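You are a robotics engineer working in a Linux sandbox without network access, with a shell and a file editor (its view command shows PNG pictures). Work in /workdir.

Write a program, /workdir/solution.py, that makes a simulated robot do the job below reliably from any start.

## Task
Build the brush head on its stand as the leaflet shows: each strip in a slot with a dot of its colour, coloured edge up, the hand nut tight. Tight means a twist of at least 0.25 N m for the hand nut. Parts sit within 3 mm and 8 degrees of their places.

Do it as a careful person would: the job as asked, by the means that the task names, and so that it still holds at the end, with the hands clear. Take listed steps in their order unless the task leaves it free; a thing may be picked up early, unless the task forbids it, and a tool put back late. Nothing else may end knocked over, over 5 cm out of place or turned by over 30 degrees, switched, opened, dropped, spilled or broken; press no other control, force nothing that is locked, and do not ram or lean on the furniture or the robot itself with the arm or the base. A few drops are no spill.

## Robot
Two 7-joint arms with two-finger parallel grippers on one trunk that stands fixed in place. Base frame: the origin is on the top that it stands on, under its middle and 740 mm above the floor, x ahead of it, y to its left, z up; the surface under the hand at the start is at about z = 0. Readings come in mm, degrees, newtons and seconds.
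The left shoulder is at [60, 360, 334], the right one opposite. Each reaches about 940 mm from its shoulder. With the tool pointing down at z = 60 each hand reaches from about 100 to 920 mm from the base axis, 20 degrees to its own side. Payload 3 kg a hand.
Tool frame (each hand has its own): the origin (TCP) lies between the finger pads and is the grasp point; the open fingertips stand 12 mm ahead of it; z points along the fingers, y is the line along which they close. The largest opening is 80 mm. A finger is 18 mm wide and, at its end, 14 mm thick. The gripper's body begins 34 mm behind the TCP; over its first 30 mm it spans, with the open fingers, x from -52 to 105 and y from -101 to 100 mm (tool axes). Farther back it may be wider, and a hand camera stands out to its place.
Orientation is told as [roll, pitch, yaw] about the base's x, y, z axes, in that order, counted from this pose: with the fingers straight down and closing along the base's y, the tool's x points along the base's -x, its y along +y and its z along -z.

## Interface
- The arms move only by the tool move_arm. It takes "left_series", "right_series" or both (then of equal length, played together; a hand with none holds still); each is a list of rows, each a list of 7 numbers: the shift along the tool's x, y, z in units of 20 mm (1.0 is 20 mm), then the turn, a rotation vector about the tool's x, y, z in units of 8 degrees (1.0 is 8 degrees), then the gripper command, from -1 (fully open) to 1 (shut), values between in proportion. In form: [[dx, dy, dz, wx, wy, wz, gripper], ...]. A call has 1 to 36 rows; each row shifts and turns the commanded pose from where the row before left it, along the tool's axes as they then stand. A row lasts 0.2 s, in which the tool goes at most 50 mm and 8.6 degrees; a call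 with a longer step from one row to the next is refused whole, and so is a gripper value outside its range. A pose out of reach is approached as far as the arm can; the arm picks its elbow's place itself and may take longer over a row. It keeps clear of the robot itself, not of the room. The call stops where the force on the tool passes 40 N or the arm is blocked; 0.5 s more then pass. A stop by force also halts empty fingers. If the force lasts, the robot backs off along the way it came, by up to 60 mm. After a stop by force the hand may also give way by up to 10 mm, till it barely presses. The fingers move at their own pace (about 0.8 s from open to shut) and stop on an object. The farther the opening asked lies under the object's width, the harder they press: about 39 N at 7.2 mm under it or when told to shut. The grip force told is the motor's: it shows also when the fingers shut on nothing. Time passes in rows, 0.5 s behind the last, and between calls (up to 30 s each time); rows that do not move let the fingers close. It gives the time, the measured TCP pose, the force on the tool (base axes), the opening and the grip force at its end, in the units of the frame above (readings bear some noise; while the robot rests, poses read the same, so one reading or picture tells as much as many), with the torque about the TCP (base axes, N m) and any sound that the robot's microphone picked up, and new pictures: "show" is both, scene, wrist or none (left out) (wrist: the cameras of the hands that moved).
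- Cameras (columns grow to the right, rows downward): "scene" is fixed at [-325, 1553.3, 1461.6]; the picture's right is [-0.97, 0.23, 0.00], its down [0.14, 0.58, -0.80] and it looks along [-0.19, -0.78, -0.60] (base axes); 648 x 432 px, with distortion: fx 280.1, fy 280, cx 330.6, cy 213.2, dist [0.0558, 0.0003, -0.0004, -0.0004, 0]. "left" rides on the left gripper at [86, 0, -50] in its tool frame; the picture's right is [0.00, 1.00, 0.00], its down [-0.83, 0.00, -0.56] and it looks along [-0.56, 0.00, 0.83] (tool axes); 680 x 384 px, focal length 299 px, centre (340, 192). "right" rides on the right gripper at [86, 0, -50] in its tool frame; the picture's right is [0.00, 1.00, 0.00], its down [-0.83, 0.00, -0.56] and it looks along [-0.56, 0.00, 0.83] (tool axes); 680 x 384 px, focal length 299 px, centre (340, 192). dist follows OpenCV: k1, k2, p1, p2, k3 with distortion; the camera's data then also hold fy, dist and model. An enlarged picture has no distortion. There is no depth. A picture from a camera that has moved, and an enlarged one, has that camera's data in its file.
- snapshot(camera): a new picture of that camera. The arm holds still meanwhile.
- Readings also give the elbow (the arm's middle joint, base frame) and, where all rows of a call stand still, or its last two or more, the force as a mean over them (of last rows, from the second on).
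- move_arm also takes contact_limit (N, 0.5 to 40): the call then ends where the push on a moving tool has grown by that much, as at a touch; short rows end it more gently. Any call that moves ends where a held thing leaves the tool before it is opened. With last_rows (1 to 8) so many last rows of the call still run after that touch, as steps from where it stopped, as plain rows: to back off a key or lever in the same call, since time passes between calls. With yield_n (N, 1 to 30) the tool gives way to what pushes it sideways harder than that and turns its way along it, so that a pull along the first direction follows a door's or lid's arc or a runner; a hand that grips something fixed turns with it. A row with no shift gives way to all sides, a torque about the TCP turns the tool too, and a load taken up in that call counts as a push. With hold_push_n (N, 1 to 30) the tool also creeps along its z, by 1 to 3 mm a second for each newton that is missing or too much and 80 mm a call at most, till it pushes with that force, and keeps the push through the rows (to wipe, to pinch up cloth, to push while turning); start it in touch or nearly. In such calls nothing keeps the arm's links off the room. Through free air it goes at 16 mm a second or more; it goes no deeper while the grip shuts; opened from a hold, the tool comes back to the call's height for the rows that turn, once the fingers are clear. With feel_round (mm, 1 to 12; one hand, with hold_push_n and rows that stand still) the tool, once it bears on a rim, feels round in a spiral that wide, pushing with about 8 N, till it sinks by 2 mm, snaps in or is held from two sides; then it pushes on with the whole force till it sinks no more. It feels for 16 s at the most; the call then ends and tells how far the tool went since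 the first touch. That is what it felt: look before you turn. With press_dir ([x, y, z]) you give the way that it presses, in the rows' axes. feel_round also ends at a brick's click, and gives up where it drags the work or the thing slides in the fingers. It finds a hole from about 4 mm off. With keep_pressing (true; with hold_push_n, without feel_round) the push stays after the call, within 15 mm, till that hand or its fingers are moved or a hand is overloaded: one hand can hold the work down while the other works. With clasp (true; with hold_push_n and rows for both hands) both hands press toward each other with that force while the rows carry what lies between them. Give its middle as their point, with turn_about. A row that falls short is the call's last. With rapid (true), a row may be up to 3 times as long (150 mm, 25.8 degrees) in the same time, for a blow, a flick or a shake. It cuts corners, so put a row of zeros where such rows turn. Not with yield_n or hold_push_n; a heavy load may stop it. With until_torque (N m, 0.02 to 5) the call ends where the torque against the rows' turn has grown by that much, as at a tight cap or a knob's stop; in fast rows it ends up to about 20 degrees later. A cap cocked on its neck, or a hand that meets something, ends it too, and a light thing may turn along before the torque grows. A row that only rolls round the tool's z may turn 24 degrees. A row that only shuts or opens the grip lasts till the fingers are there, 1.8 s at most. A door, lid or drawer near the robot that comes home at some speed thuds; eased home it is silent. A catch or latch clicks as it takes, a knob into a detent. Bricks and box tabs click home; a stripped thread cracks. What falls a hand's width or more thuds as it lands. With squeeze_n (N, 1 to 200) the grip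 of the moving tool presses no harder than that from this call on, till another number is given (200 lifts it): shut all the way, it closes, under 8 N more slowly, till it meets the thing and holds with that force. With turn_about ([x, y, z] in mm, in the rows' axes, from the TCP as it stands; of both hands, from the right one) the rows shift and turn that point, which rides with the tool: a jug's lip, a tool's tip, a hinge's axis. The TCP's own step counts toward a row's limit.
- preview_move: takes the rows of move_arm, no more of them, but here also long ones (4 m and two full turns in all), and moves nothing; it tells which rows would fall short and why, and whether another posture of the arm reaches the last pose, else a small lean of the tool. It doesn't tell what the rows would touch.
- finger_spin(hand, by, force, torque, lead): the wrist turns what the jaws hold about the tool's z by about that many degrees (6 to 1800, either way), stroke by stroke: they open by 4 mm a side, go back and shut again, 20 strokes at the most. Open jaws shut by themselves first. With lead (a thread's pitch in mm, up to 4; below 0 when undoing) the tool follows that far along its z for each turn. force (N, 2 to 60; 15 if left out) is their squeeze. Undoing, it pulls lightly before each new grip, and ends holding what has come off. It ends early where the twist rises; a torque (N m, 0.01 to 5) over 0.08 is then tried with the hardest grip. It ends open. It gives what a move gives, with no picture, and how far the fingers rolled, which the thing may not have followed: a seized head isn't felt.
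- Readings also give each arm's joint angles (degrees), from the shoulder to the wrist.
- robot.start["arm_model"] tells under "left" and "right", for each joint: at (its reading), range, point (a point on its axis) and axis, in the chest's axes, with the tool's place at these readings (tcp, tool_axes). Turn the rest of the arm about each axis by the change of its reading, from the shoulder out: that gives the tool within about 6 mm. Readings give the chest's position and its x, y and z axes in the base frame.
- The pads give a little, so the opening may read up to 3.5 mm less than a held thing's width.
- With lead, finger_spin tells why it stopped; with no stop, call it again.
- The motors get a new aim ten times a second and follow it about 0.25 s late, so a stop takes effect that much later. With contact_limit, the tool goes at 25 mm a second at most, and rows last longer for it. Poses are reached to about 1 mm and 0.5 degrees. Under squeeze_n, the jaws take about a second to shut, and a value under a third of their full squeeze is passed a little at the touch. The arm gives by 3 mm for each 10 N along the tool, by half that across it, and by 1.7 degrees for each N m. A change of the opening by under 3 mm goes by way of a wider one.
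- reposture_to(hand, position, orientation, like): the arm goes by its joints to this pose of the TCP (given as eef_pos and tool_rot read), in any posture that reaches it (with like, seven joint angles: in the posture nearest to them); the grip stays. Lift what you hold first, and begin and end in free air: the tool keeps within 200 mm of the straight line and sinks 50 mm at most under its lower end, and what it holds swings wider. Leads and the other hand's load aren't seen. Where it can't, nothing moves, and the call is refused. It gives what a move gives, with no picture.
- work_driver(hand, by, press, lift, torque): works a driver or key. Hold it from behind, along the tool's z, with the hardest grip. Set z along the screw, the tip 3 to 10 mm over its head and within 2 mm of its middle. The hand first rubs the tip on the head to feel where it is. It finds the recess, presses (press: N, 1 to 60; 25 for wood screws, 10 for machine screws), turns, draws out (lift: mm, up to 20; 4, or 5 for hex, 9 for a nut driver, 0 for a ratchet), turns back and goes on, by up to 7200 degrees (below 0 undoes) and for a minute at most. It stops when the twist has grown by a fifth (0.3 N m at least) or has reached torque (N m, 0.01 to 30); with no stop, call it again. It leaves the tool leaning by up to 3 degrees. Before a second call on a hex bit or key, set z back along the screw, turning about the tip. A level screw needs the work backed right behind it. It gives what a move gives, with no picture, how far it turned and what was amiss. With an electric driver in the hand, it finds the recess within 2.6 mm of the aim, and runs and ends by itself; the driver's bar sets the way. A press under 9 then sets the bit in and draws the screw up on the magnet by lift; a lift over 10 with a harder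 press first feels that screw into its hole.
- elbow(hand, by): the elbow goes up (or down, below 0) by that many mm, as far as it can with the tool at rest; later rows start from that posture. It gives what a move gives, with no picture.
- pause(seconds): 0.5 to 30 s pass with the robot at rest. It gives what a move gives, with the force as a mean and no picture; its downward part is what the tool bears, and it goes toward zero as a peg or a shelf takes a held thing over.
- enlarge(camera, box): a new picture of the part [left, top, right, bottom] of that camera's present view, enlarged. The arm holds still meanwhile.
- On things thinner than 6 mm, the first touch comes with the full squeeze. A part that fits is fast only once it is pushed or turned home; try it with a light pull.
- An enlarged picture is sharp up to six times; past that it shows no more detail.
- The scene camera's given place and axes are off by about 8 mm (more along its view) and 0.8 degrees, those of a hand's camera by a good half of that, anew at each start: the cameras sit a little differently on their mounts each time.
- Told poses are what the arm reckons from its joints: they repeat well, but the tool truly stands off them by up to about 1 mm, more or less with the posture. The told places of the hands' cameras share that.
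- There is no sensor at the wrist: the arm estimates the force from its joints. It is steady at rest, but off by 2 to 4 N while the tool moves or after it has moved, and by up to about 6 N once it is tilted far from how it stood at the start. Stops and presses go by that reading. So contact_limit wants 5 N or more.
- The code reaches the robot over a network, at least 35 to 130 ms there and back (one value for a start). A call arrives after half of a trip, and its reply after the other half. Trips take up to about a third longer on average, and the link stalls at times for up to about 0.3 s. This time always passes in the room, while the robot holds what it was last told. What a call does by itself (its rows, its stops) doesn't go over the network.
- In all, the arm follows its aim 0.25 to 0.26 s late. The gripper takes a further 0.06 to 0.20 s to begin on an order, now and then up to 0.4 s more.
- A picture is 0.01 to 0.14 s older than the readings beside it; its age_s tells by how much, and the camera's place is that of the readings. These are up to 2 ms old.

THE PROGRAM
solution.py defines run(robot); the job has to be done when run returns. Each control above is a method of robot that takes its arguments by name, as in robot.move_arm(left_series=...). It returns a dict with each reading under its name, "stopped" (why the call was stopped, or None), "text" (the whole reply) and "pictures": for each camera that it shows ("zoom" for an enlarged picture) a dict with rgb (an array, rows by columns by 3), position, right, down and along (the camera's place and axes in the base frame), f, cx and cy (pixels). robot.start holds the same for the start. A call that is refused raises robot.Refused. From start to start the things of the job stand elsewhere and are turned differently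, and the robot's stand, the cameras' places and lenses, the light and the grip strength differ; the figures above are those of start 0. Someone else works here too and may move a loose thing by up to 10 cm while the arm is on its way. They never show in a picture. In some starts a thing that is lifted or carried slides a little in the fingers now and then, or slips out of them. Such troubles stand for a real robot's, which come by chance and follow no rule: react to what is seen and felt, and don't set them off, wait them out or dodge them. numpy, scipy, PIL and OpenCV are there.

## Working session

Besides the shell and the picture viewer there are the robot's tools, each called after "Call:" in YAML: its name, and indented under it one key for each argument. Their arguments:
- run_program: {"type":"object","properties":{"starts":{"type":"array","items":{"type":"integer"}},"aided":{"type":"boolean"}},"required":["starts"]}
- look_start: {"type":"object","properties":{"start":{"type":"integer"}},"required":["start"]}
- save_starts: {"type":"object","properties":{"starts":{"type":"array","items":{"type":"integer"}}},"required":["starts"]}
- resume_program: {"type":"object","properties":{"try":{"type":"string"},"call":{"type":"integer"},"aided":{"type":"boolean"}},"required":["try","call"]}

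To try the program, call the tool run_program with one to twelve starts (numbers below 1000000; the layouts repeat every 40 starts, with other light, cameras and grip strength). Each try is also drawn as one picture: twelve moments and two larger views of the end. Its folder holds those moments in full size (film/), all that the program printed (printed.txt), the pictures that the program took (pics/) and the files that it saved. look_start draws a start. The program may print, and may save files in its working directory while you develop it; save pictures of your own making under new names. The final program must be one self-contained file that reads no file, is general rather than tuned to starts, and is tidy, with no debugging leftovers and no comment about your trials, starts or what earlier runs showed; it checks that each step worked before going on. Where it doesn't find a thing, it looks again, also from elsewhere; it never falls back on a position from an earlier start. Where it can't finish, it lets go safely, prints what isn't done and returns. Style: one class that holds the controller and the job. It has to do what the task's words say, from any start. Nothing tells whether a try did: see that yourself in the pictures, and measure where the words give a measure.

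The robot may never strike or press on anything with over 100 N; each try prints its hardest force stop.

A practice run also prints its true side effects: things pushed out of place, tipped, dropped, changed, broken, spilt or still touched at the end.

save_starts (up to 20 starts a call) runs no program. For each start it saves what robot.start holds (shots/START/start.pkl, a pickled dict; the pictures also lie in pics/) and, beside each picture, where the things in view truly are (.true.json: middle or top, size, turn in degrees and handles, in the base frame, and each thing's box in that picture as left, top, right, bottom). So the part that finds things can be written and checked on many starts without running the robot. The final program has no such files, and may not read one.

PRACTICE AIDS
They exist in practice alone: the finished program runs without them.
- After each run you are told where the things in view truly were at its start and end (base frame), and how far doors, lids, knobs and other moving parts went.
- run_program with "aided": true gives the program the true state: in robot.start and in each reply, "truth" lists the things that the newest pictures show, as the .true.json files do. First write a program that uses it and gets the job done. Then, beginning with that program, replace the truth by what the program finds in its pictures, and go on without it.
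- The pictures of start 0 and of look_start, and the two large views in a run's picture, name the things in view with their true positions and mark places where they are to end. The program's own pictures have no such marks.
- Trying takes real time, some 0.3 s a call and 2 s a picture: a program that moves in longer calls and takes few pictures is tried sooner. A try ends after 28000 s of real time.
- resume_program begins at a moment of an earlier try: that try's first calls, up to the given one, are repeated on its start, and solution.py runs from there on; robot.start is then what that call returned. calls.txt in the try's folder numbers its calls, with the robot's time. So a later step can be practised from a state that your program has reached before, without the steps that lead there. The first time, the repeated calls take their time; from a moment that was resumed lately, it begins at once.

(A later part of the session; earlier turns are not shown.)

```bash
cd /workdir && wc -l src/*.py && cat src/10_head.py src/20_motion.py
```

```text
   116 src/10_head.py
   413 src/20_motion.py
    92 src/30_camera.py
   207 src/40_fit.py
   432 src/50_find.py
   448 src/60_grasp.py
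   273 src/70_job.py
  1981 total
"""Builds the sanding brush head on its stand with two arms and their hand cameras.

Lengths are in mm and angles in degrees; poses are 4 x 4 matrices in the base frame.
"""
from itertools import product
from types import SimpleNamespace as Record

import cv2
import numpy as np
from scipy.spatial.transform import Rotation

HANDS = ("left", "right")
X, Y, Z = np.eye(3)
DOWN = np.diag([-1.0, 1.0, -1.0, 1.0])
PARKED = np.array([0.0, -30, 0, 80, 0, 80, 0])
CARRY_HEIGHT = 215.0
WOBBLE = (0.3, 0.3, 0.3, 0.04, 0.04, 0.04)

# The kit, from the leaflet and the parts' sizes. Radius and height of the round parts:
ROUND = {"ring": (16.0, 16.0), "flange": (28.0, 8.0), "hub": (29.0, 50.0), "washer": (15.0, 4.0), "nut": (20.0, 16.0)}
BORE = {"ring": 9.15, "flange": 9.1, "washer": 5.35, "nut": 5.4}
CHAMFER = {"ring": 0.14, "flange": 0.12, "washer": 0.115, "nut": 0.1}
DOT_RADIUS = 13.17
STRIP = np.array([58.0, 9.4, 49.5])
AROUND_HOLDER = np.array([*product([-31.5], (-7, 7), (-22, -8, 8, 22)), *product((-27, -12), (-7, 7), (-27.2, 27.2))])
COLOURS = ("red", "blue")
STEPS = ("ring", "flange", "hub") + ("red",) * 4 + ("blue",) * 4 + ("flange", "ring", "washer", "nut")
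NAMES = {"ring": "spacer ring", "flange": "end flange", "hub": "hub", "red": "red strip", "blue": "blue strip",
         "washer": "washer", "nut": "hand nut"}
THREAD_PITCH, TIGHT = 1.5, 0.5
# Heights over the underside of the stand:
PLATE, COLLAR, HUB_MIDDLE, SHOULDER, TIP = 18.0, 30.0, 79.2, 126.0, 146.0
BOARD_TOP, POST_TOP = 12.0, 20.0
GRID = 2.0
SLOT_RADIUS, LEAD_IN = 46.8, 0.7
MOST_LEAN = 53

# How many mm of its height the pads should cover on each part, best first.
OVERLAPS = {"ring": (14, 11, 8), "flange": (6.4, 5.2, 9, 13), "hub": (24, 18, 12), "washer": (7.5, 6, 2.6), "nut": (12, 9.5, 7),
            "red": (19, 14.5, 10.5, 7.8), "blue": (19, 14.5, 10.5, 7.8)}
# How far a part may lean in the fingers and still be mounted without a new grip.
MOST_PITCH = {"ring": 24, "flange": 16, "hub": 16, "washer": 24, "nut": 4, "red": 40, "blue": 40}
# Offsets along the seat's x and y for further tries when a part doesn't go on.
NUDGES = ((0, 0), (0.8, 0), (-0.8, 0), (0, 0.9), (0, -0.9), (1.6, 0), (-1.6, 0), (0.8, 0.9), (0.8, -0.9))


def shift(x=0.0, y=0.0, z=0.0):
    pose = np.eye(4)
    pose[:3, 3] = x, y, z
    return pose


def turn(axis, angle):
    pose = np.eye(4)
    pose[:3, :3] = Rotation.from_rotvec(np.multiply(axis, angle), degrees=True).as_matrix()
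    return pose


def apply(pose, points):
    return points @ np.swapaxes(pose[..., :3, :3], -1, -2) + pose[..., None, :3, 3]


def unit(vectors):
    return vectors / np.maximum(np.linalg.norm(vectors, axis=-1, keepdims=True), 1e-9)


def tilt_of(pose):
    return np.degrees(np.arccos(np.clip(pose[..., 2, 2], -1, 1)))


def yaw_of(pose):
    return np.degrees(np.arctan2(pose[..., 1, 0], pose[..., 0, 0]))


def ramp(values, start, end):
    return np.clip((values - start) / (end - start), 0, 1)


def wrap(angle, period=360.0):
    return (angle + period / 2) % period - period / 2


def estimate(pose, sigma, kind=None):
    """An uncertain pose, with the spread of its shifts and turns along its own axes."""
    return Record(kind=kind, pose=pose, prior=pose, sigma=np.array(sigma, float), share=0.0, seen=0, flat=False)


inv = np.linalg.inv


class BrushHeadJob:
    """The controller of both arms and the job that they do."""

    def __init__(self, robot):
        self.robot = robot
        self.now = robot.start
        self.arm = {hand: self.read_arm_model(hand) for hand in HANDS}
        self.aim = {hand: self.tcp(hand) for hand in HANDS}
        self.jaw = {hand: 80.0 for hand in HANDS}
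        self.lens = {hand: estimate(np.eye(4), (5, 5, 5, 0.8, 0.8, 0.8)) for hand in HANDS}
        self.mount = {hand: inv(self.tcp(hand)) @ self.told_camera(self.now["pictures"][hand]) for hand in HANDS}
        self.frame = np.shape(self.now["pictures"]["left"]["rgb"])[:2]
        self.focal = self.now["pictures"]["left"]["f"]
        self.wood = {}
        self.parked = set()
        self.builders = HANDS
        self.held = None
        self.board = None
        self.leaflet = None
        self.stand = None
        self.loose = []
        self.built = []
        self.setbacks = []
        self.last_seen = None
        self.outlines = {}

    # ------------------------------------------------------------------ kinematics

    def read_arm_model(self, hand):
        model, chest = self.now["arm_model"][hand], np.array(self.now["chest position"])
        axes = unit(np.array(model["axis"]))
        tool = shift(*(np.array(model["tcp"]) + chest))
        tool[:3, :3] = Rotation.from_matrix(np.array(model["tool_axes"]).T).as_matrix()
        low, high = np.array(model["range"]).T
        points = np.array(model["point"]) + chest
        return Record(at=np.array(model["at"]), low=low, high=high, points=points, shoulder=points[0], axes=axes,
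                      cross=np.array([np.cross(np.eye(3), axis) for axis in axes]), tool=tool)

    def forward(self, hand, joints):
        """Tool poses, and a point and the direction of each joint's axis, for rows of joint angles."""
        arm = self.arm[hand]
        angles = np.radians(joints - arm.at)[..., None, None]
        turns = np.eye(3) + np.sin(angles) * arm.cross + (1 - np.cos(angles)) * (arm.cross @ arm.cross)
        link = np.tile(np.eye(4), (len(joints), 1, 1))
        points, axes = [], []
        for i in range(7):
            points.append(link[:, :3, :3] @ arm.points[i] + link[:, :3, 3])
            axes.append(link[:, :3, :3] @ arm.axes[i])
            link[:, :3, :3] = link[:, :3, :3] @ turns[:, i]
            link[:, :3, 3] = points[-1] - link[:, :3, :3] @ arm.points[i]
        return link @ arm.tool, np.stack(points, 1), np.stack(axes, 1)

    def inverse(self, hand, poses, joints, rounds=16):
        """Damped least squares from the given postures; gives the postures and which of them reach their pose."""
        low, high = self.arm[hand].low + 2.5, self.arm[hand].high - [2.5, 2.5, 2.5, 0.8, 2.5, 2.5, 2.5]
        for _ in range(rounds):
            tool, points, axes = self.forward(hand, joints)
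            twist = Rotation.from_matrix(poses[:, :3, :3] @ tool[:, :3, :3].transpose(0, 2, 1)).as_rotvec()
            error = np.hstack([(poses[:, :3, 3] - tool[:, :3, 3]) / 300, twist])
            reached = np.linalg.norm(error, axis=1) < 0.002
            if reached.all():
                break
            jacobian = np.concatenate([np.cross(axes, tool[:, None, :3, 3] - points) / 300, axes], 2)
            weighted = jacobian * np.clip(np.minimum(joints - low, high - joints) / 4, 0.03, 1)[..., None]
            gain = np.linalg.solve(jacobian.transpose(0, 2, 1) @ weighted + 1e-4 * np.eye(6), error[..., None])
            step = np.degrees((weighted @ gain)[..., 0])
            joints = np.clip(joints + step * np.minimum(1, 25 / (np.abs(step).max(1, keepdims=True) + 1e-9)), low, high)
        return joints, reached

    def first_postures(self, hand, poses, swivel):
        """Guesses with the arm pointing at each pose, the elbow swung aside by swivel and the wrist rolled to fit."""
        arm = self.arm[hand]
        wrist = poses[:, :3, 3] - 200 * poses[:, :3, 2] - arm.shoulder
        bearing = np.degrees(np.arctan2(wrist[:, 1], wrist[:, 0])) * np.sign(arm.axes[0, 2])
        far = np.clip((np.hypot(wrist[:, 0], wrist[:, 1]) - 300) / 450, 0, 1)
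        joints = np.outer(1 - far, [0, -20, 0, 160, 0, 45, 0]) + np.outer(far, [0, 45, 0, 70, 0, 65, 0])
        joints[:, 0] = bearing + swivel * np.where(joints[:, 1] > 0, 0.7, 0.9)
        joints[:, 2] = -swivel
        tool, _, axes = self.forward(hand, joints)
        across = np.cross(tool[:, :3, 1], poses[:, :3, 1])
        roll = np.degrees(np.arctan2((across * axes[:, 6]).sum(1), (tool[:, :3, 1] * poses[:, :3, 1]).sum(1)))
        middle = (arm.low[6] + arm.high[6]) / 2
        joints[:, 6] = middle + wrap(roll - middle)
        return np.clip(joints, arm.low + 5, arm.high - 5)

    # ------------------------------------------------------------------ solids and clearance

    @staticmethod
    def solid(pose, half_x, half_y, half_z, radius=0.0):
        """A box about the pose whose upright edges are rounded outward by radius: a cylinder if it has no width."""
        return Record(pose=pose, back=inv(pose), half=np.array([half_x, half_y, half_z]), radius=radius)

    @staticmethod
    def gap(points, solids):
        """Signed distance from each point to the nearest solid."""
        nearest = np.full(points.shape[:-1], 1e3, np.float32)
        for solid in solids:
            local = points @ solid.back[:3, :3].T.astype(np.float32) + solid.back[:3, 3].astype(np.float32)
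            x, y, z = np.moveaxis(np.abs(local) - solid.half.astype(np.float32), -1, 0)
            side = np.hypot(np.maximum(x, 0), np.maximum(y, 0)) + np.minimum(np.maximum(x, y), 0) - solid.radius
            nearest = np.minimum(nearest, np.hypot(np.maximum(side, 0), np.maximum(z, 0))
                                 + np.minimum(np.maximum(side, z), 0))
        return nearest

    def part_solids(self, kind, pose):
        if kind in COLOURS:
            return [self.solid(pose, *STRIP / 2)]
        if kind == "stand":
            return [self.solid(pose @ shift(z=COLLAR / 2), 0, 0, COLLAR / 2, 22),
                    self.solid(pose @ shift(z=SHOULDER / 2), 6, 6, SHOULDER / 2),
                    self.solid(pose @ shift(z=TIP / 2), 0, 0, TIP / 2, 5)]
        return [self.solid(pose, 0, 0, ROUND[kind][1] / 2, ROUND[kind][0])]

    def rack_pose(self, colour, index):
        """Where a strip stands in its rack on the kit board."""
        return self.board @ shift(44 * index - 22, 160 if colour == "red" else -160, BOARD_TOP + STRIP[2] / 2) @ turn(Z, -90)

    def ground(self):
        """The bench, the kit board and the stand's plate."""
        bench = self.solid(shift(300, 0, -50), 1000, 2000, 50)
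        return [bench] if self.board is None else [bench, self.solid(self.board, 130, 290, BOARD_TOP), self.plate()]

    def on_bench(self, point):
        """Whether a place lies safely on this job's part of the bench."""
        ahead, aside, _ = (inv(self.board) @ shift(*point))[:3, 3]
        return point[0] > 60 and ahead < 250 and abs(aside) < 295

    def plate(self):
        return self.solid(self.stand.pose @ shift(z=PLATE / 2), 65, 65, PLATE / 2)

    def racks(self):
        return [self.solid(self.rack_pose(colour, i) @ shift(z=-STRIP[2] / 2), 32, 11.3, 12) for colour in COLOURS for i in range(4)]

    def post(self):
        return self.solid(self.board @ shift(-90, 45), 0, 0, POST_TOP, 9)

    def leaflet_solid(self):
        """The leaning leaflet; as long as it isn't found, a wall where it could stand."""
        if self.leaflet is None:
            return self.solid(self.board @ shift(155) @ turn(Y, 27) @ shift(150, 0, 148), 150, 300, 152)
        return self.solid(self.leaflet @ turn(Y, 27) @ shift(150, 0, 148), 150, 222, 152)

    def fixtures(self):
        """The racks, the washer's post, the leaflet, the wall and the things of the neighbouring job."""
        if self.board is None:
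            return [self.solid(shift(700), 250, 2000, 270), self.solid(shift(300), 200, 2000, 160),
                    self.solid(shift(1185), 500, 2000, 2000)]
        return self.racks() + [
            self.solid(self.board @ shift(895), 500, 2000, 2000),
            self.leaflet_solid(), self.solid(self.board @ shift(-90, 45, BOARD_TOP), 20, 20, 2), self.post(),
            self.solid(self.board @ shift(-25, -620), 102, 297, 19),
            self.solid(self.board @ shift(130, -615), 16, 302, 63),
            self.solid(self.board @ shift(300, -900), 150, 300, 280)]

    def things(self, without=()):
        """The solids of the spindle and of all known parts."""
        parts = [part for part in [self.stand] + self.loose + self.built
                 if part is not None and part is not self.held and not any(part is other for other in without)]
        return [solid for part in parts for solid in self.part_solids(part.kind, part.pose)]

    def column(self, hand):
        """The room that has to be left round the foot and the column of an arm."""
        foot = shift(*self.arm[hand].shoulder[:2])
        return [self.solid(foot @ shift(-25), 25, 0, 104, 101.5), self.solid(foot @ shift(-25), 25, 0, 152, 95),
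                self.solid(foot, 0, 0, 400, 66)]

    def trunk(self):
        return [self.solid(shift(-60), 0, 0, 1100, 64), self.solid(shift(-60), 0, 0, 40, 85)]

    def body(self):
        """The robot's fixed parts."""
        return self.trunk() + self.column("left") + self.column("right")

    @staticmethod
    def box_points(low, high, spacing):
        """Points on the faces of a box."""
        axes = [np.linspace(a, b, int(np.ceil((b - a) / spacing)) + 1) for a, b in zip(low, high)]
        grid = np.stack(np.meshgrid(*axes), -1).reshape(-1, 3)
        return grid[(np.isclose(grid, low) | np.isclose(grid, high)).any(1)]

    def finger_points(self, opening):
        finger = np.vstack([self.box_points((-9, 0, -6), (9, 14, 12), 5),
                            self.box_points((-10, 9, -16), (10, 20, -14), 7),
                            self.box_points((-11, 14, -34), (11, 26, -22), 8)]) + Y * opening / 2
        return np.vstack([finger, finger * [1, -1, 1]])

    def palm_points(self):
        return np.vstack([self.box_points((-21, -100, -34), (21, 100, -34), 9),
                          self.box_points((-28, -103, -100), (28, 103, -48), 20),
                          self.box_points((-54, -18, -86), (-31, 18, -48), 10),
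                          self.box_points((68, -16, -86), (107, 16, -49), 12),
                          self.box_points((30, -6, -100), (68, 6, -72), 14)])

    def surface_points(self, solid, margin=0.0):
        """Points on the surface of a box or a cylinder, or so far outside it."""
        half = solid.half + [solid.radius, solid.radius, 0] + margin
        points = self.box_points(-half, half, 8)
        if solid.radius:
            points[:, :2] /= np.maximum(1, np.hypot(points[:, 0], points[:, 1]) / half[0])[:, None]
        return apply(solid.pose, points)

    def part_points(self, kind, pose):
        return self.surface_points(self.part_solids(kind, pose)[0])

    def link_gap(self, hand, joints):
        """How far the links of the arm stay from the room, the trunk, its own column and the other arm."""
        tool, points, _ = self.forward(hand, joints)
        elbow, wrist = points[:, 3:4], points[:, 4:5]
        housing = apply(tool, np.outer([-150, -225], Z))
        links = np.hstack([elbow + (wrist - elbow) * np.linspace(0, 1, 7)[:, None], housing, (wrist + housing[:, 1:]) / 2])
        others = self.fixtures() + self.things() + self.trunk() + self.column(self.other(hand))
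        shoulder = self.arm[self.other(hand)].shoulder
        palm = np.abs(apply(tool, np.outer(np.linspace(-70, 70, 5), Y) - 70 * Z) - shoulder)
        return np.min([self.gap(links, others).min(1) - 58,
                       self.gap(links[:, 2:], self.column(hand)).min(1) - 52,
                       np.linalg.norm(np.hstack([links[:, :7], points[:, 6:]]) - shoulder, axis=2).min(1) - 198,
                       np.linalg.norm(np.maximum(palm - 62 * Y, 0), axis=2).min(1) - 130], 0)

    def hand_cost(self, poses, opening, target=None, leeway=0.0):
        """The cost of tool poses by how close the hand comes to things; infinite where it could touch."""
        shape = poses.shape[:-2]
        poses = poses.reshape(-1, 4, 4).astype(np.float32)
        fingers = apply(poses, self.finger_points(opening).astype(np.float32))
        palm = apply(poses, self.palm_points().astype(np.float32))
        centres = poses[:, :3, 3]

        def least(points, solids, reach):
            return self.gap(points, [s for s in solids if self.gap(centres, [s]).min() < reach]).min(1)

        margins = [(least(fingers, self.ground(), 80), 1.2, 1.5),
                   (least(fingers, self.fixtures() + self.things([target]), 90) + leeway, 1.5, 6.0),
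                   (least(palm, self.fixtures() + self.things() + self.ground(), 170) + leeway, 2.0, 8.0),
                   (least(np.hstack([palm, fingers[:, ::3]]), self.body(), 170) + leeway, 0.0, 15.0)]
        cost = sum(np.where(gap < need, np.inf, 12 * np.clip((wish - gap) / wish, 0, 1) ** 2) for gap, need, wish in margins)
        return cost.reshape(shape)

    def setback_cost(self, hand, paths):
        """The cost of paths that pass near poses where this hand has failed; infinite where it has failed twice."""
        near, same = np.zeros((2, len(paths)))
        for pose in (pose for who, pose in self.setbacks if who == hand):
            offsets = inv(pose) @ paths
            apart, likeness = np.linalg.norm(offsets[..., :3, 3], axis=-1), np.trace(offsets, axis1=-2, axis2=-1)
            near += ((apart < 20) & (likeness > 3.88)).any(1)
            same += ((apart < 5) & (likeness > 3.98)).any(1)
        return np.where(same < 2, 20 * near, np.inf)

    def arm_cost(self, hand, paths):
        """The cost of the best posture that follows each path, and that posture at the path's first pose."""
        arm = self.arm[hand]
        best, first = np.full(len(paths), np.inf), np.zeros((len(paths), 7))
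        for swivel in (0, 30, -30, 60, -60):
            rows = np.flatnonzero(best > 8 + 0.3 * max(abs(swivel) - 30, 0))
            if not len(rows):
                break
            joints = self.first_postures(hand, paths[rows, -1], swivel)
            cost = np.zeros(len(rows))
            for k in reversed(range(paths.shape[1])):
                joints, reached = self.inverse(hand, paths[rows, k], joints)
                slack = np.minimum(joints - arm.low, arm.high - joints)
                slack[:, 3] = np.minimum(slack[:, 3], joints[:, 3] - 32)
                room = self.link_gap(hand, joints)
                here = (12 * (np.clip(1 - slack / 16, 0, None) ** 2).sum(1) + 10 * np.clip(1 - room / 25, 0, 1)
                        + 0.05 * np.abs(joints[:, 4]))
                cost = np.maximum(cost, np.where(reached & (room > 0), here, np.inf))
            cost += 0.1 * abs(swivel)
            better = cost < best[rows]
            best[rows[better]], first[rows[better]] = cost[better], joints[better]
        return best + self.setback_cost(hand, paths), first

    def plan(self, hand, paths, costs, opening, target=None, enough=4):
        """The cheapest ways to follow one of the paths (rows of tool poses), best first."""
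        paths, costs, ways = np.asarray(paths), np.asarray(costs, float), []
        order = np.argsort(costs, kind="stable")
        for begin in range(0, len(order), 150):
            rows = order[begin:begin + 150]
            if len(ways) >= enough and ways[enough // 2].cost <= costs[rows[0]] + 2:
                break
            near = self.hand_cost(paths[rows, -1], opening, target)
            rows, near = rows[np.isfinite(near)], near[np.isfinite(near)]
            if len(rows):
                arm, joints = self.arm_cost(hand, paths[rows])
                ways += [Record(hand=hand, index=row, path=paths[row], joints=joints[i], cost=costs[row] + near[i] + arm[i],
                                checked=False) for i, row in enumerate(rows) if np.isfinite(arm[i])]
            ways.sort(key=lambda way: way.cost)
            ways = self.with_free_course(ways, opening, target, enough)
        return ways[:enough]

    def with_free_course(self, ways, opening, target, enough):
        """Drops the leading ways on which the hand would touch something before their last pose."""
        kept = []
        for i, way in enumerate(ways):
            if len(kept) == enough:
                return kept + ways[i:]
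            if not way.checked:
                course = [pose for a, b in zip(way.path, way.path[1:]) for pose in self.between(a, b, 14)[:-1]]
                way.checked = not course or np.isfinite(self.hand_cost(np.array(course), opening, target)).all()
            if way.checked:
                kept.append(way)
        return kept

    @staticmethod
    def between(start, end, step):
        """Poses along the straight way from start to end, without the start."""
        twist = Rotation.from_matrix(start[:3, :3].T @ end[:3, :3]).as_rotvec(degrees=True)
        move = end[:3, 3] - start[:3, 3]
        count = int(np.ceil(max(np.linalg.norm(move) / step, np.linalg.norm(twist) / 8, 0.5)))
        return [shift(*move * k / count) @ start @ turn(twist, k / count) for k in range(1, count + 1)]

    # ------------------------------------------------------------------ motion

    @staticmethod
    def other(hand):
        return HANDS[1 - HANDS.index(hand)]

    def tcp(self, hand):
        pose = shift(*self.now[hand + "_eef_pos"])
        pose[:3, :3] = Rotation.from_euler("xyz", self.now[hand + "_tool_rot"], degrees=True).as_matrix()
        return pose @ DOWN

    def joints(self, hand):
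        return np.array(self.now[hand + "_joint angles"], float)

    def rows(self, hand, poses):
        """The rows of move_arm that lead from the commanded pose through the poses."""
        rows, last = [], self.aim[hand]
        for pose in poses:
            step = inv(last) @ pose
            twist = Rotation.from_matrix(step[:3, :3]).as_rotvec(degrees=True)
            rows.append([float(value) for value in (*step[:3, 3] / 20, *twist / 8, 1 - self.jaw[hand] / 40)])
            last = pose
        return rows

    def move(self, hand, target, step=35.0, **options):
        """Moves the tool straight to the target; tells whether it got there without a stop."""
        self.parked.discard(hand)
        poses = self.between(self.aim[hand], target, step)
        for begin in range(0, len(poses), 36):
            batch, start = poses[begin:begin + 36], self.aim[hand]
            self.now = self.robot.move_arm(**{hand + "_series": self.rows(hand, batch)}, **options)
            here, stop = self.tcp(hand), self.now["stopped"]
            if stop and "on the row's line" in stop:
                way = batch[-1][:3, 3] - start[:3, 3]
                share = np.clip((here[:3, 3] - start[:3, 3]) @ way / max(way @ way, 1e-9), 0, 1)
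                self.aim[hand] = shift(*start[:3, 3] + share * way - batch[-1][:3, 3]) @ batch[int(share * (len(batch) - 1))]
                self.aim[hand][:3, 3] = start[:3, 3] + share * way
                return False
            if stop or np.linalg.norm(here[:3, 3] - batch[-1][:3, 3]) > 6:
                self.aim[hand] = here
                return False
            self.aim[hand] = batch[-1]
        return True

    def home_in(self, hand, target, step, **options):
        """Like move, but makes up for how far the tool stands off its commanded place."""
        self.aim[hand] = shift(*self.tcp(hand)[:3, 3] - self.aim[hand][:3, 3]) @ self.aim[hand]
        return self.move(hand, target, step, **options)

    def set_jaws(self, hand, opening):
        self.jaw[hand] = float(np.clip(opening, 0, 80))
        self.now = self.robot.move_arm(**{hand + "_series": self.rows(hand, [self.aim[hand]])})

    def spin(self, hand, sense, torque):
        """Spins the nut down (1) or up (-1) its thread till something stops it; gives the reason."""
        for _ in range(3):
            self.now = self.robot.finger_spin(hand=hand, by=1200 * sense, force=15, torque=torque, lead=THREAD_PITCH * sense)
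            self.aim[hand], self.jaw[hand] = self.tcp(hand), self.now[hand + "_opening"]
            if self.now["stopped"]:
                break
        return self.now["stopped"] or ""

    def in_reach(self, hand, poses):
        """Asks the robot whether the arm can follow the poses from where it stands."""
        return "fall short" not in self.robot.preview_move(**{hand + "_series": self.rows(hand, poses)})["text"]

    def reposture(self, hand, joints, pose=None):
        pose = self.forward(hand, joints[None])[0][0] if pose is None else pose
        angles = Rotation.from_matrix((pose @ DOWN)[:3, :3]).as_euler("xyz", degrees=True)
        try:
            self.now = self.robot.reposture_to(hand=hand, position=pose[:3, 3].tolist(), orientation=angles.tolist(),
                                               like=joints.tolist())
        except self.robot.Refused:
            return False
        self.parked.discard(hand)
        arrived = not self.now["stopped"] and np.linalg.norm(self.tcp(hand)[:3, 3] - pose[:3, 3]) < 4
        self.aim[hand] = pose if arrived else self.tcp(hand)
        return arrived

    def sweep_is_free(self, hand, start, end):
        """Whether the arm and its load stay clear of the room while the joints go evenly from start to end."""
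        postures = np.linspace(start, end, 20)
        poses, links = self.forward(hand, postures)[0], self.link_gap(hand, postures)
        points = [self.finger_points(self.jaw[hand])[::4], self.palm_points()[::2]]
        if self.held is not None and self.held.hand == hand:
            points.append(self.part_points(self.held.kind, self.held.in_hand))
        gaps = self.gap(apply(poses, np.vstack(points)), self.ground() + self.fixtures() + self.things()).min(1)
        return gaps.min() > min(20.0, gaps[0] - 3, gaps[-1] - 3) and links.min() > min(0.0, links[0], links[-1]) - 3

    def swing(self, hand, joints, pose=None):
        """Goes by the joints to a posture, over a raised posture if the direct way is barred."""
        start = self.joints(hand)
        if self.sweep_is_free(hand, start, joints) and self.reposture(hand, joints, pose):
            return True
        for share in (0.25, 0.5, 0.8):
            start = self.joints(hand)
            over = (start + joints) / 2
            over[1:6] += share * (PARKED - over)[1:6]
            if self.sweep_is_free(hand, start, over) and self.sweep_is_free(hand, over, joints):
                return self.reposture(hand, over) and self.reposture(hand, joints, pose)
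        return False

    def rise(self, hand, height=CARRY_HEIGHT):
        """Lifts the tool to the height, backing out along its fingers if it cannot go straight up."""
        here = self.aim[hand]
        lift = height - here[2, 3]
        if lift < 3:
            return
        ways = [shift(z=lift) @ here, here @ shift(z=lift / min(here[2, 2], -0.5))]
        self.move(hand, next((way for way in ways if self.in_reach(hand, [way])), ways[0]))

    def park(self, hand):
        if hand not in self.parked:
            self.rise(hand)
            if not (self.swing(hand, PARKED) or self.swing(hand, PARKED)):
                raise RuntimeError(f"the {hand} arm cannot get out of the way")
            self.parked.add(hand)

    def enter(self, way):
        """Brings the arm to the first pose of a planned way; tells whether it can follow the rest."""
        self.park(self.other(way.hand))
        self.rise(way.hand, min(CARRY_HEIGHT, way.path[0][2, 3]))
        if not self.swing(way.hand, way.joints, way.path[0]):
            if "left the tool" not in (self.now["stopped"] or ""):
                self.setbacks.append((way.hand, way.path[0]))
            return False
        if len(way.path) > 1 and not self.in_reach(way.hand, way.path[1:]):
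            self.setbacks += [(way.hand, way.path[-1])] * 2
            return False
        return True
```

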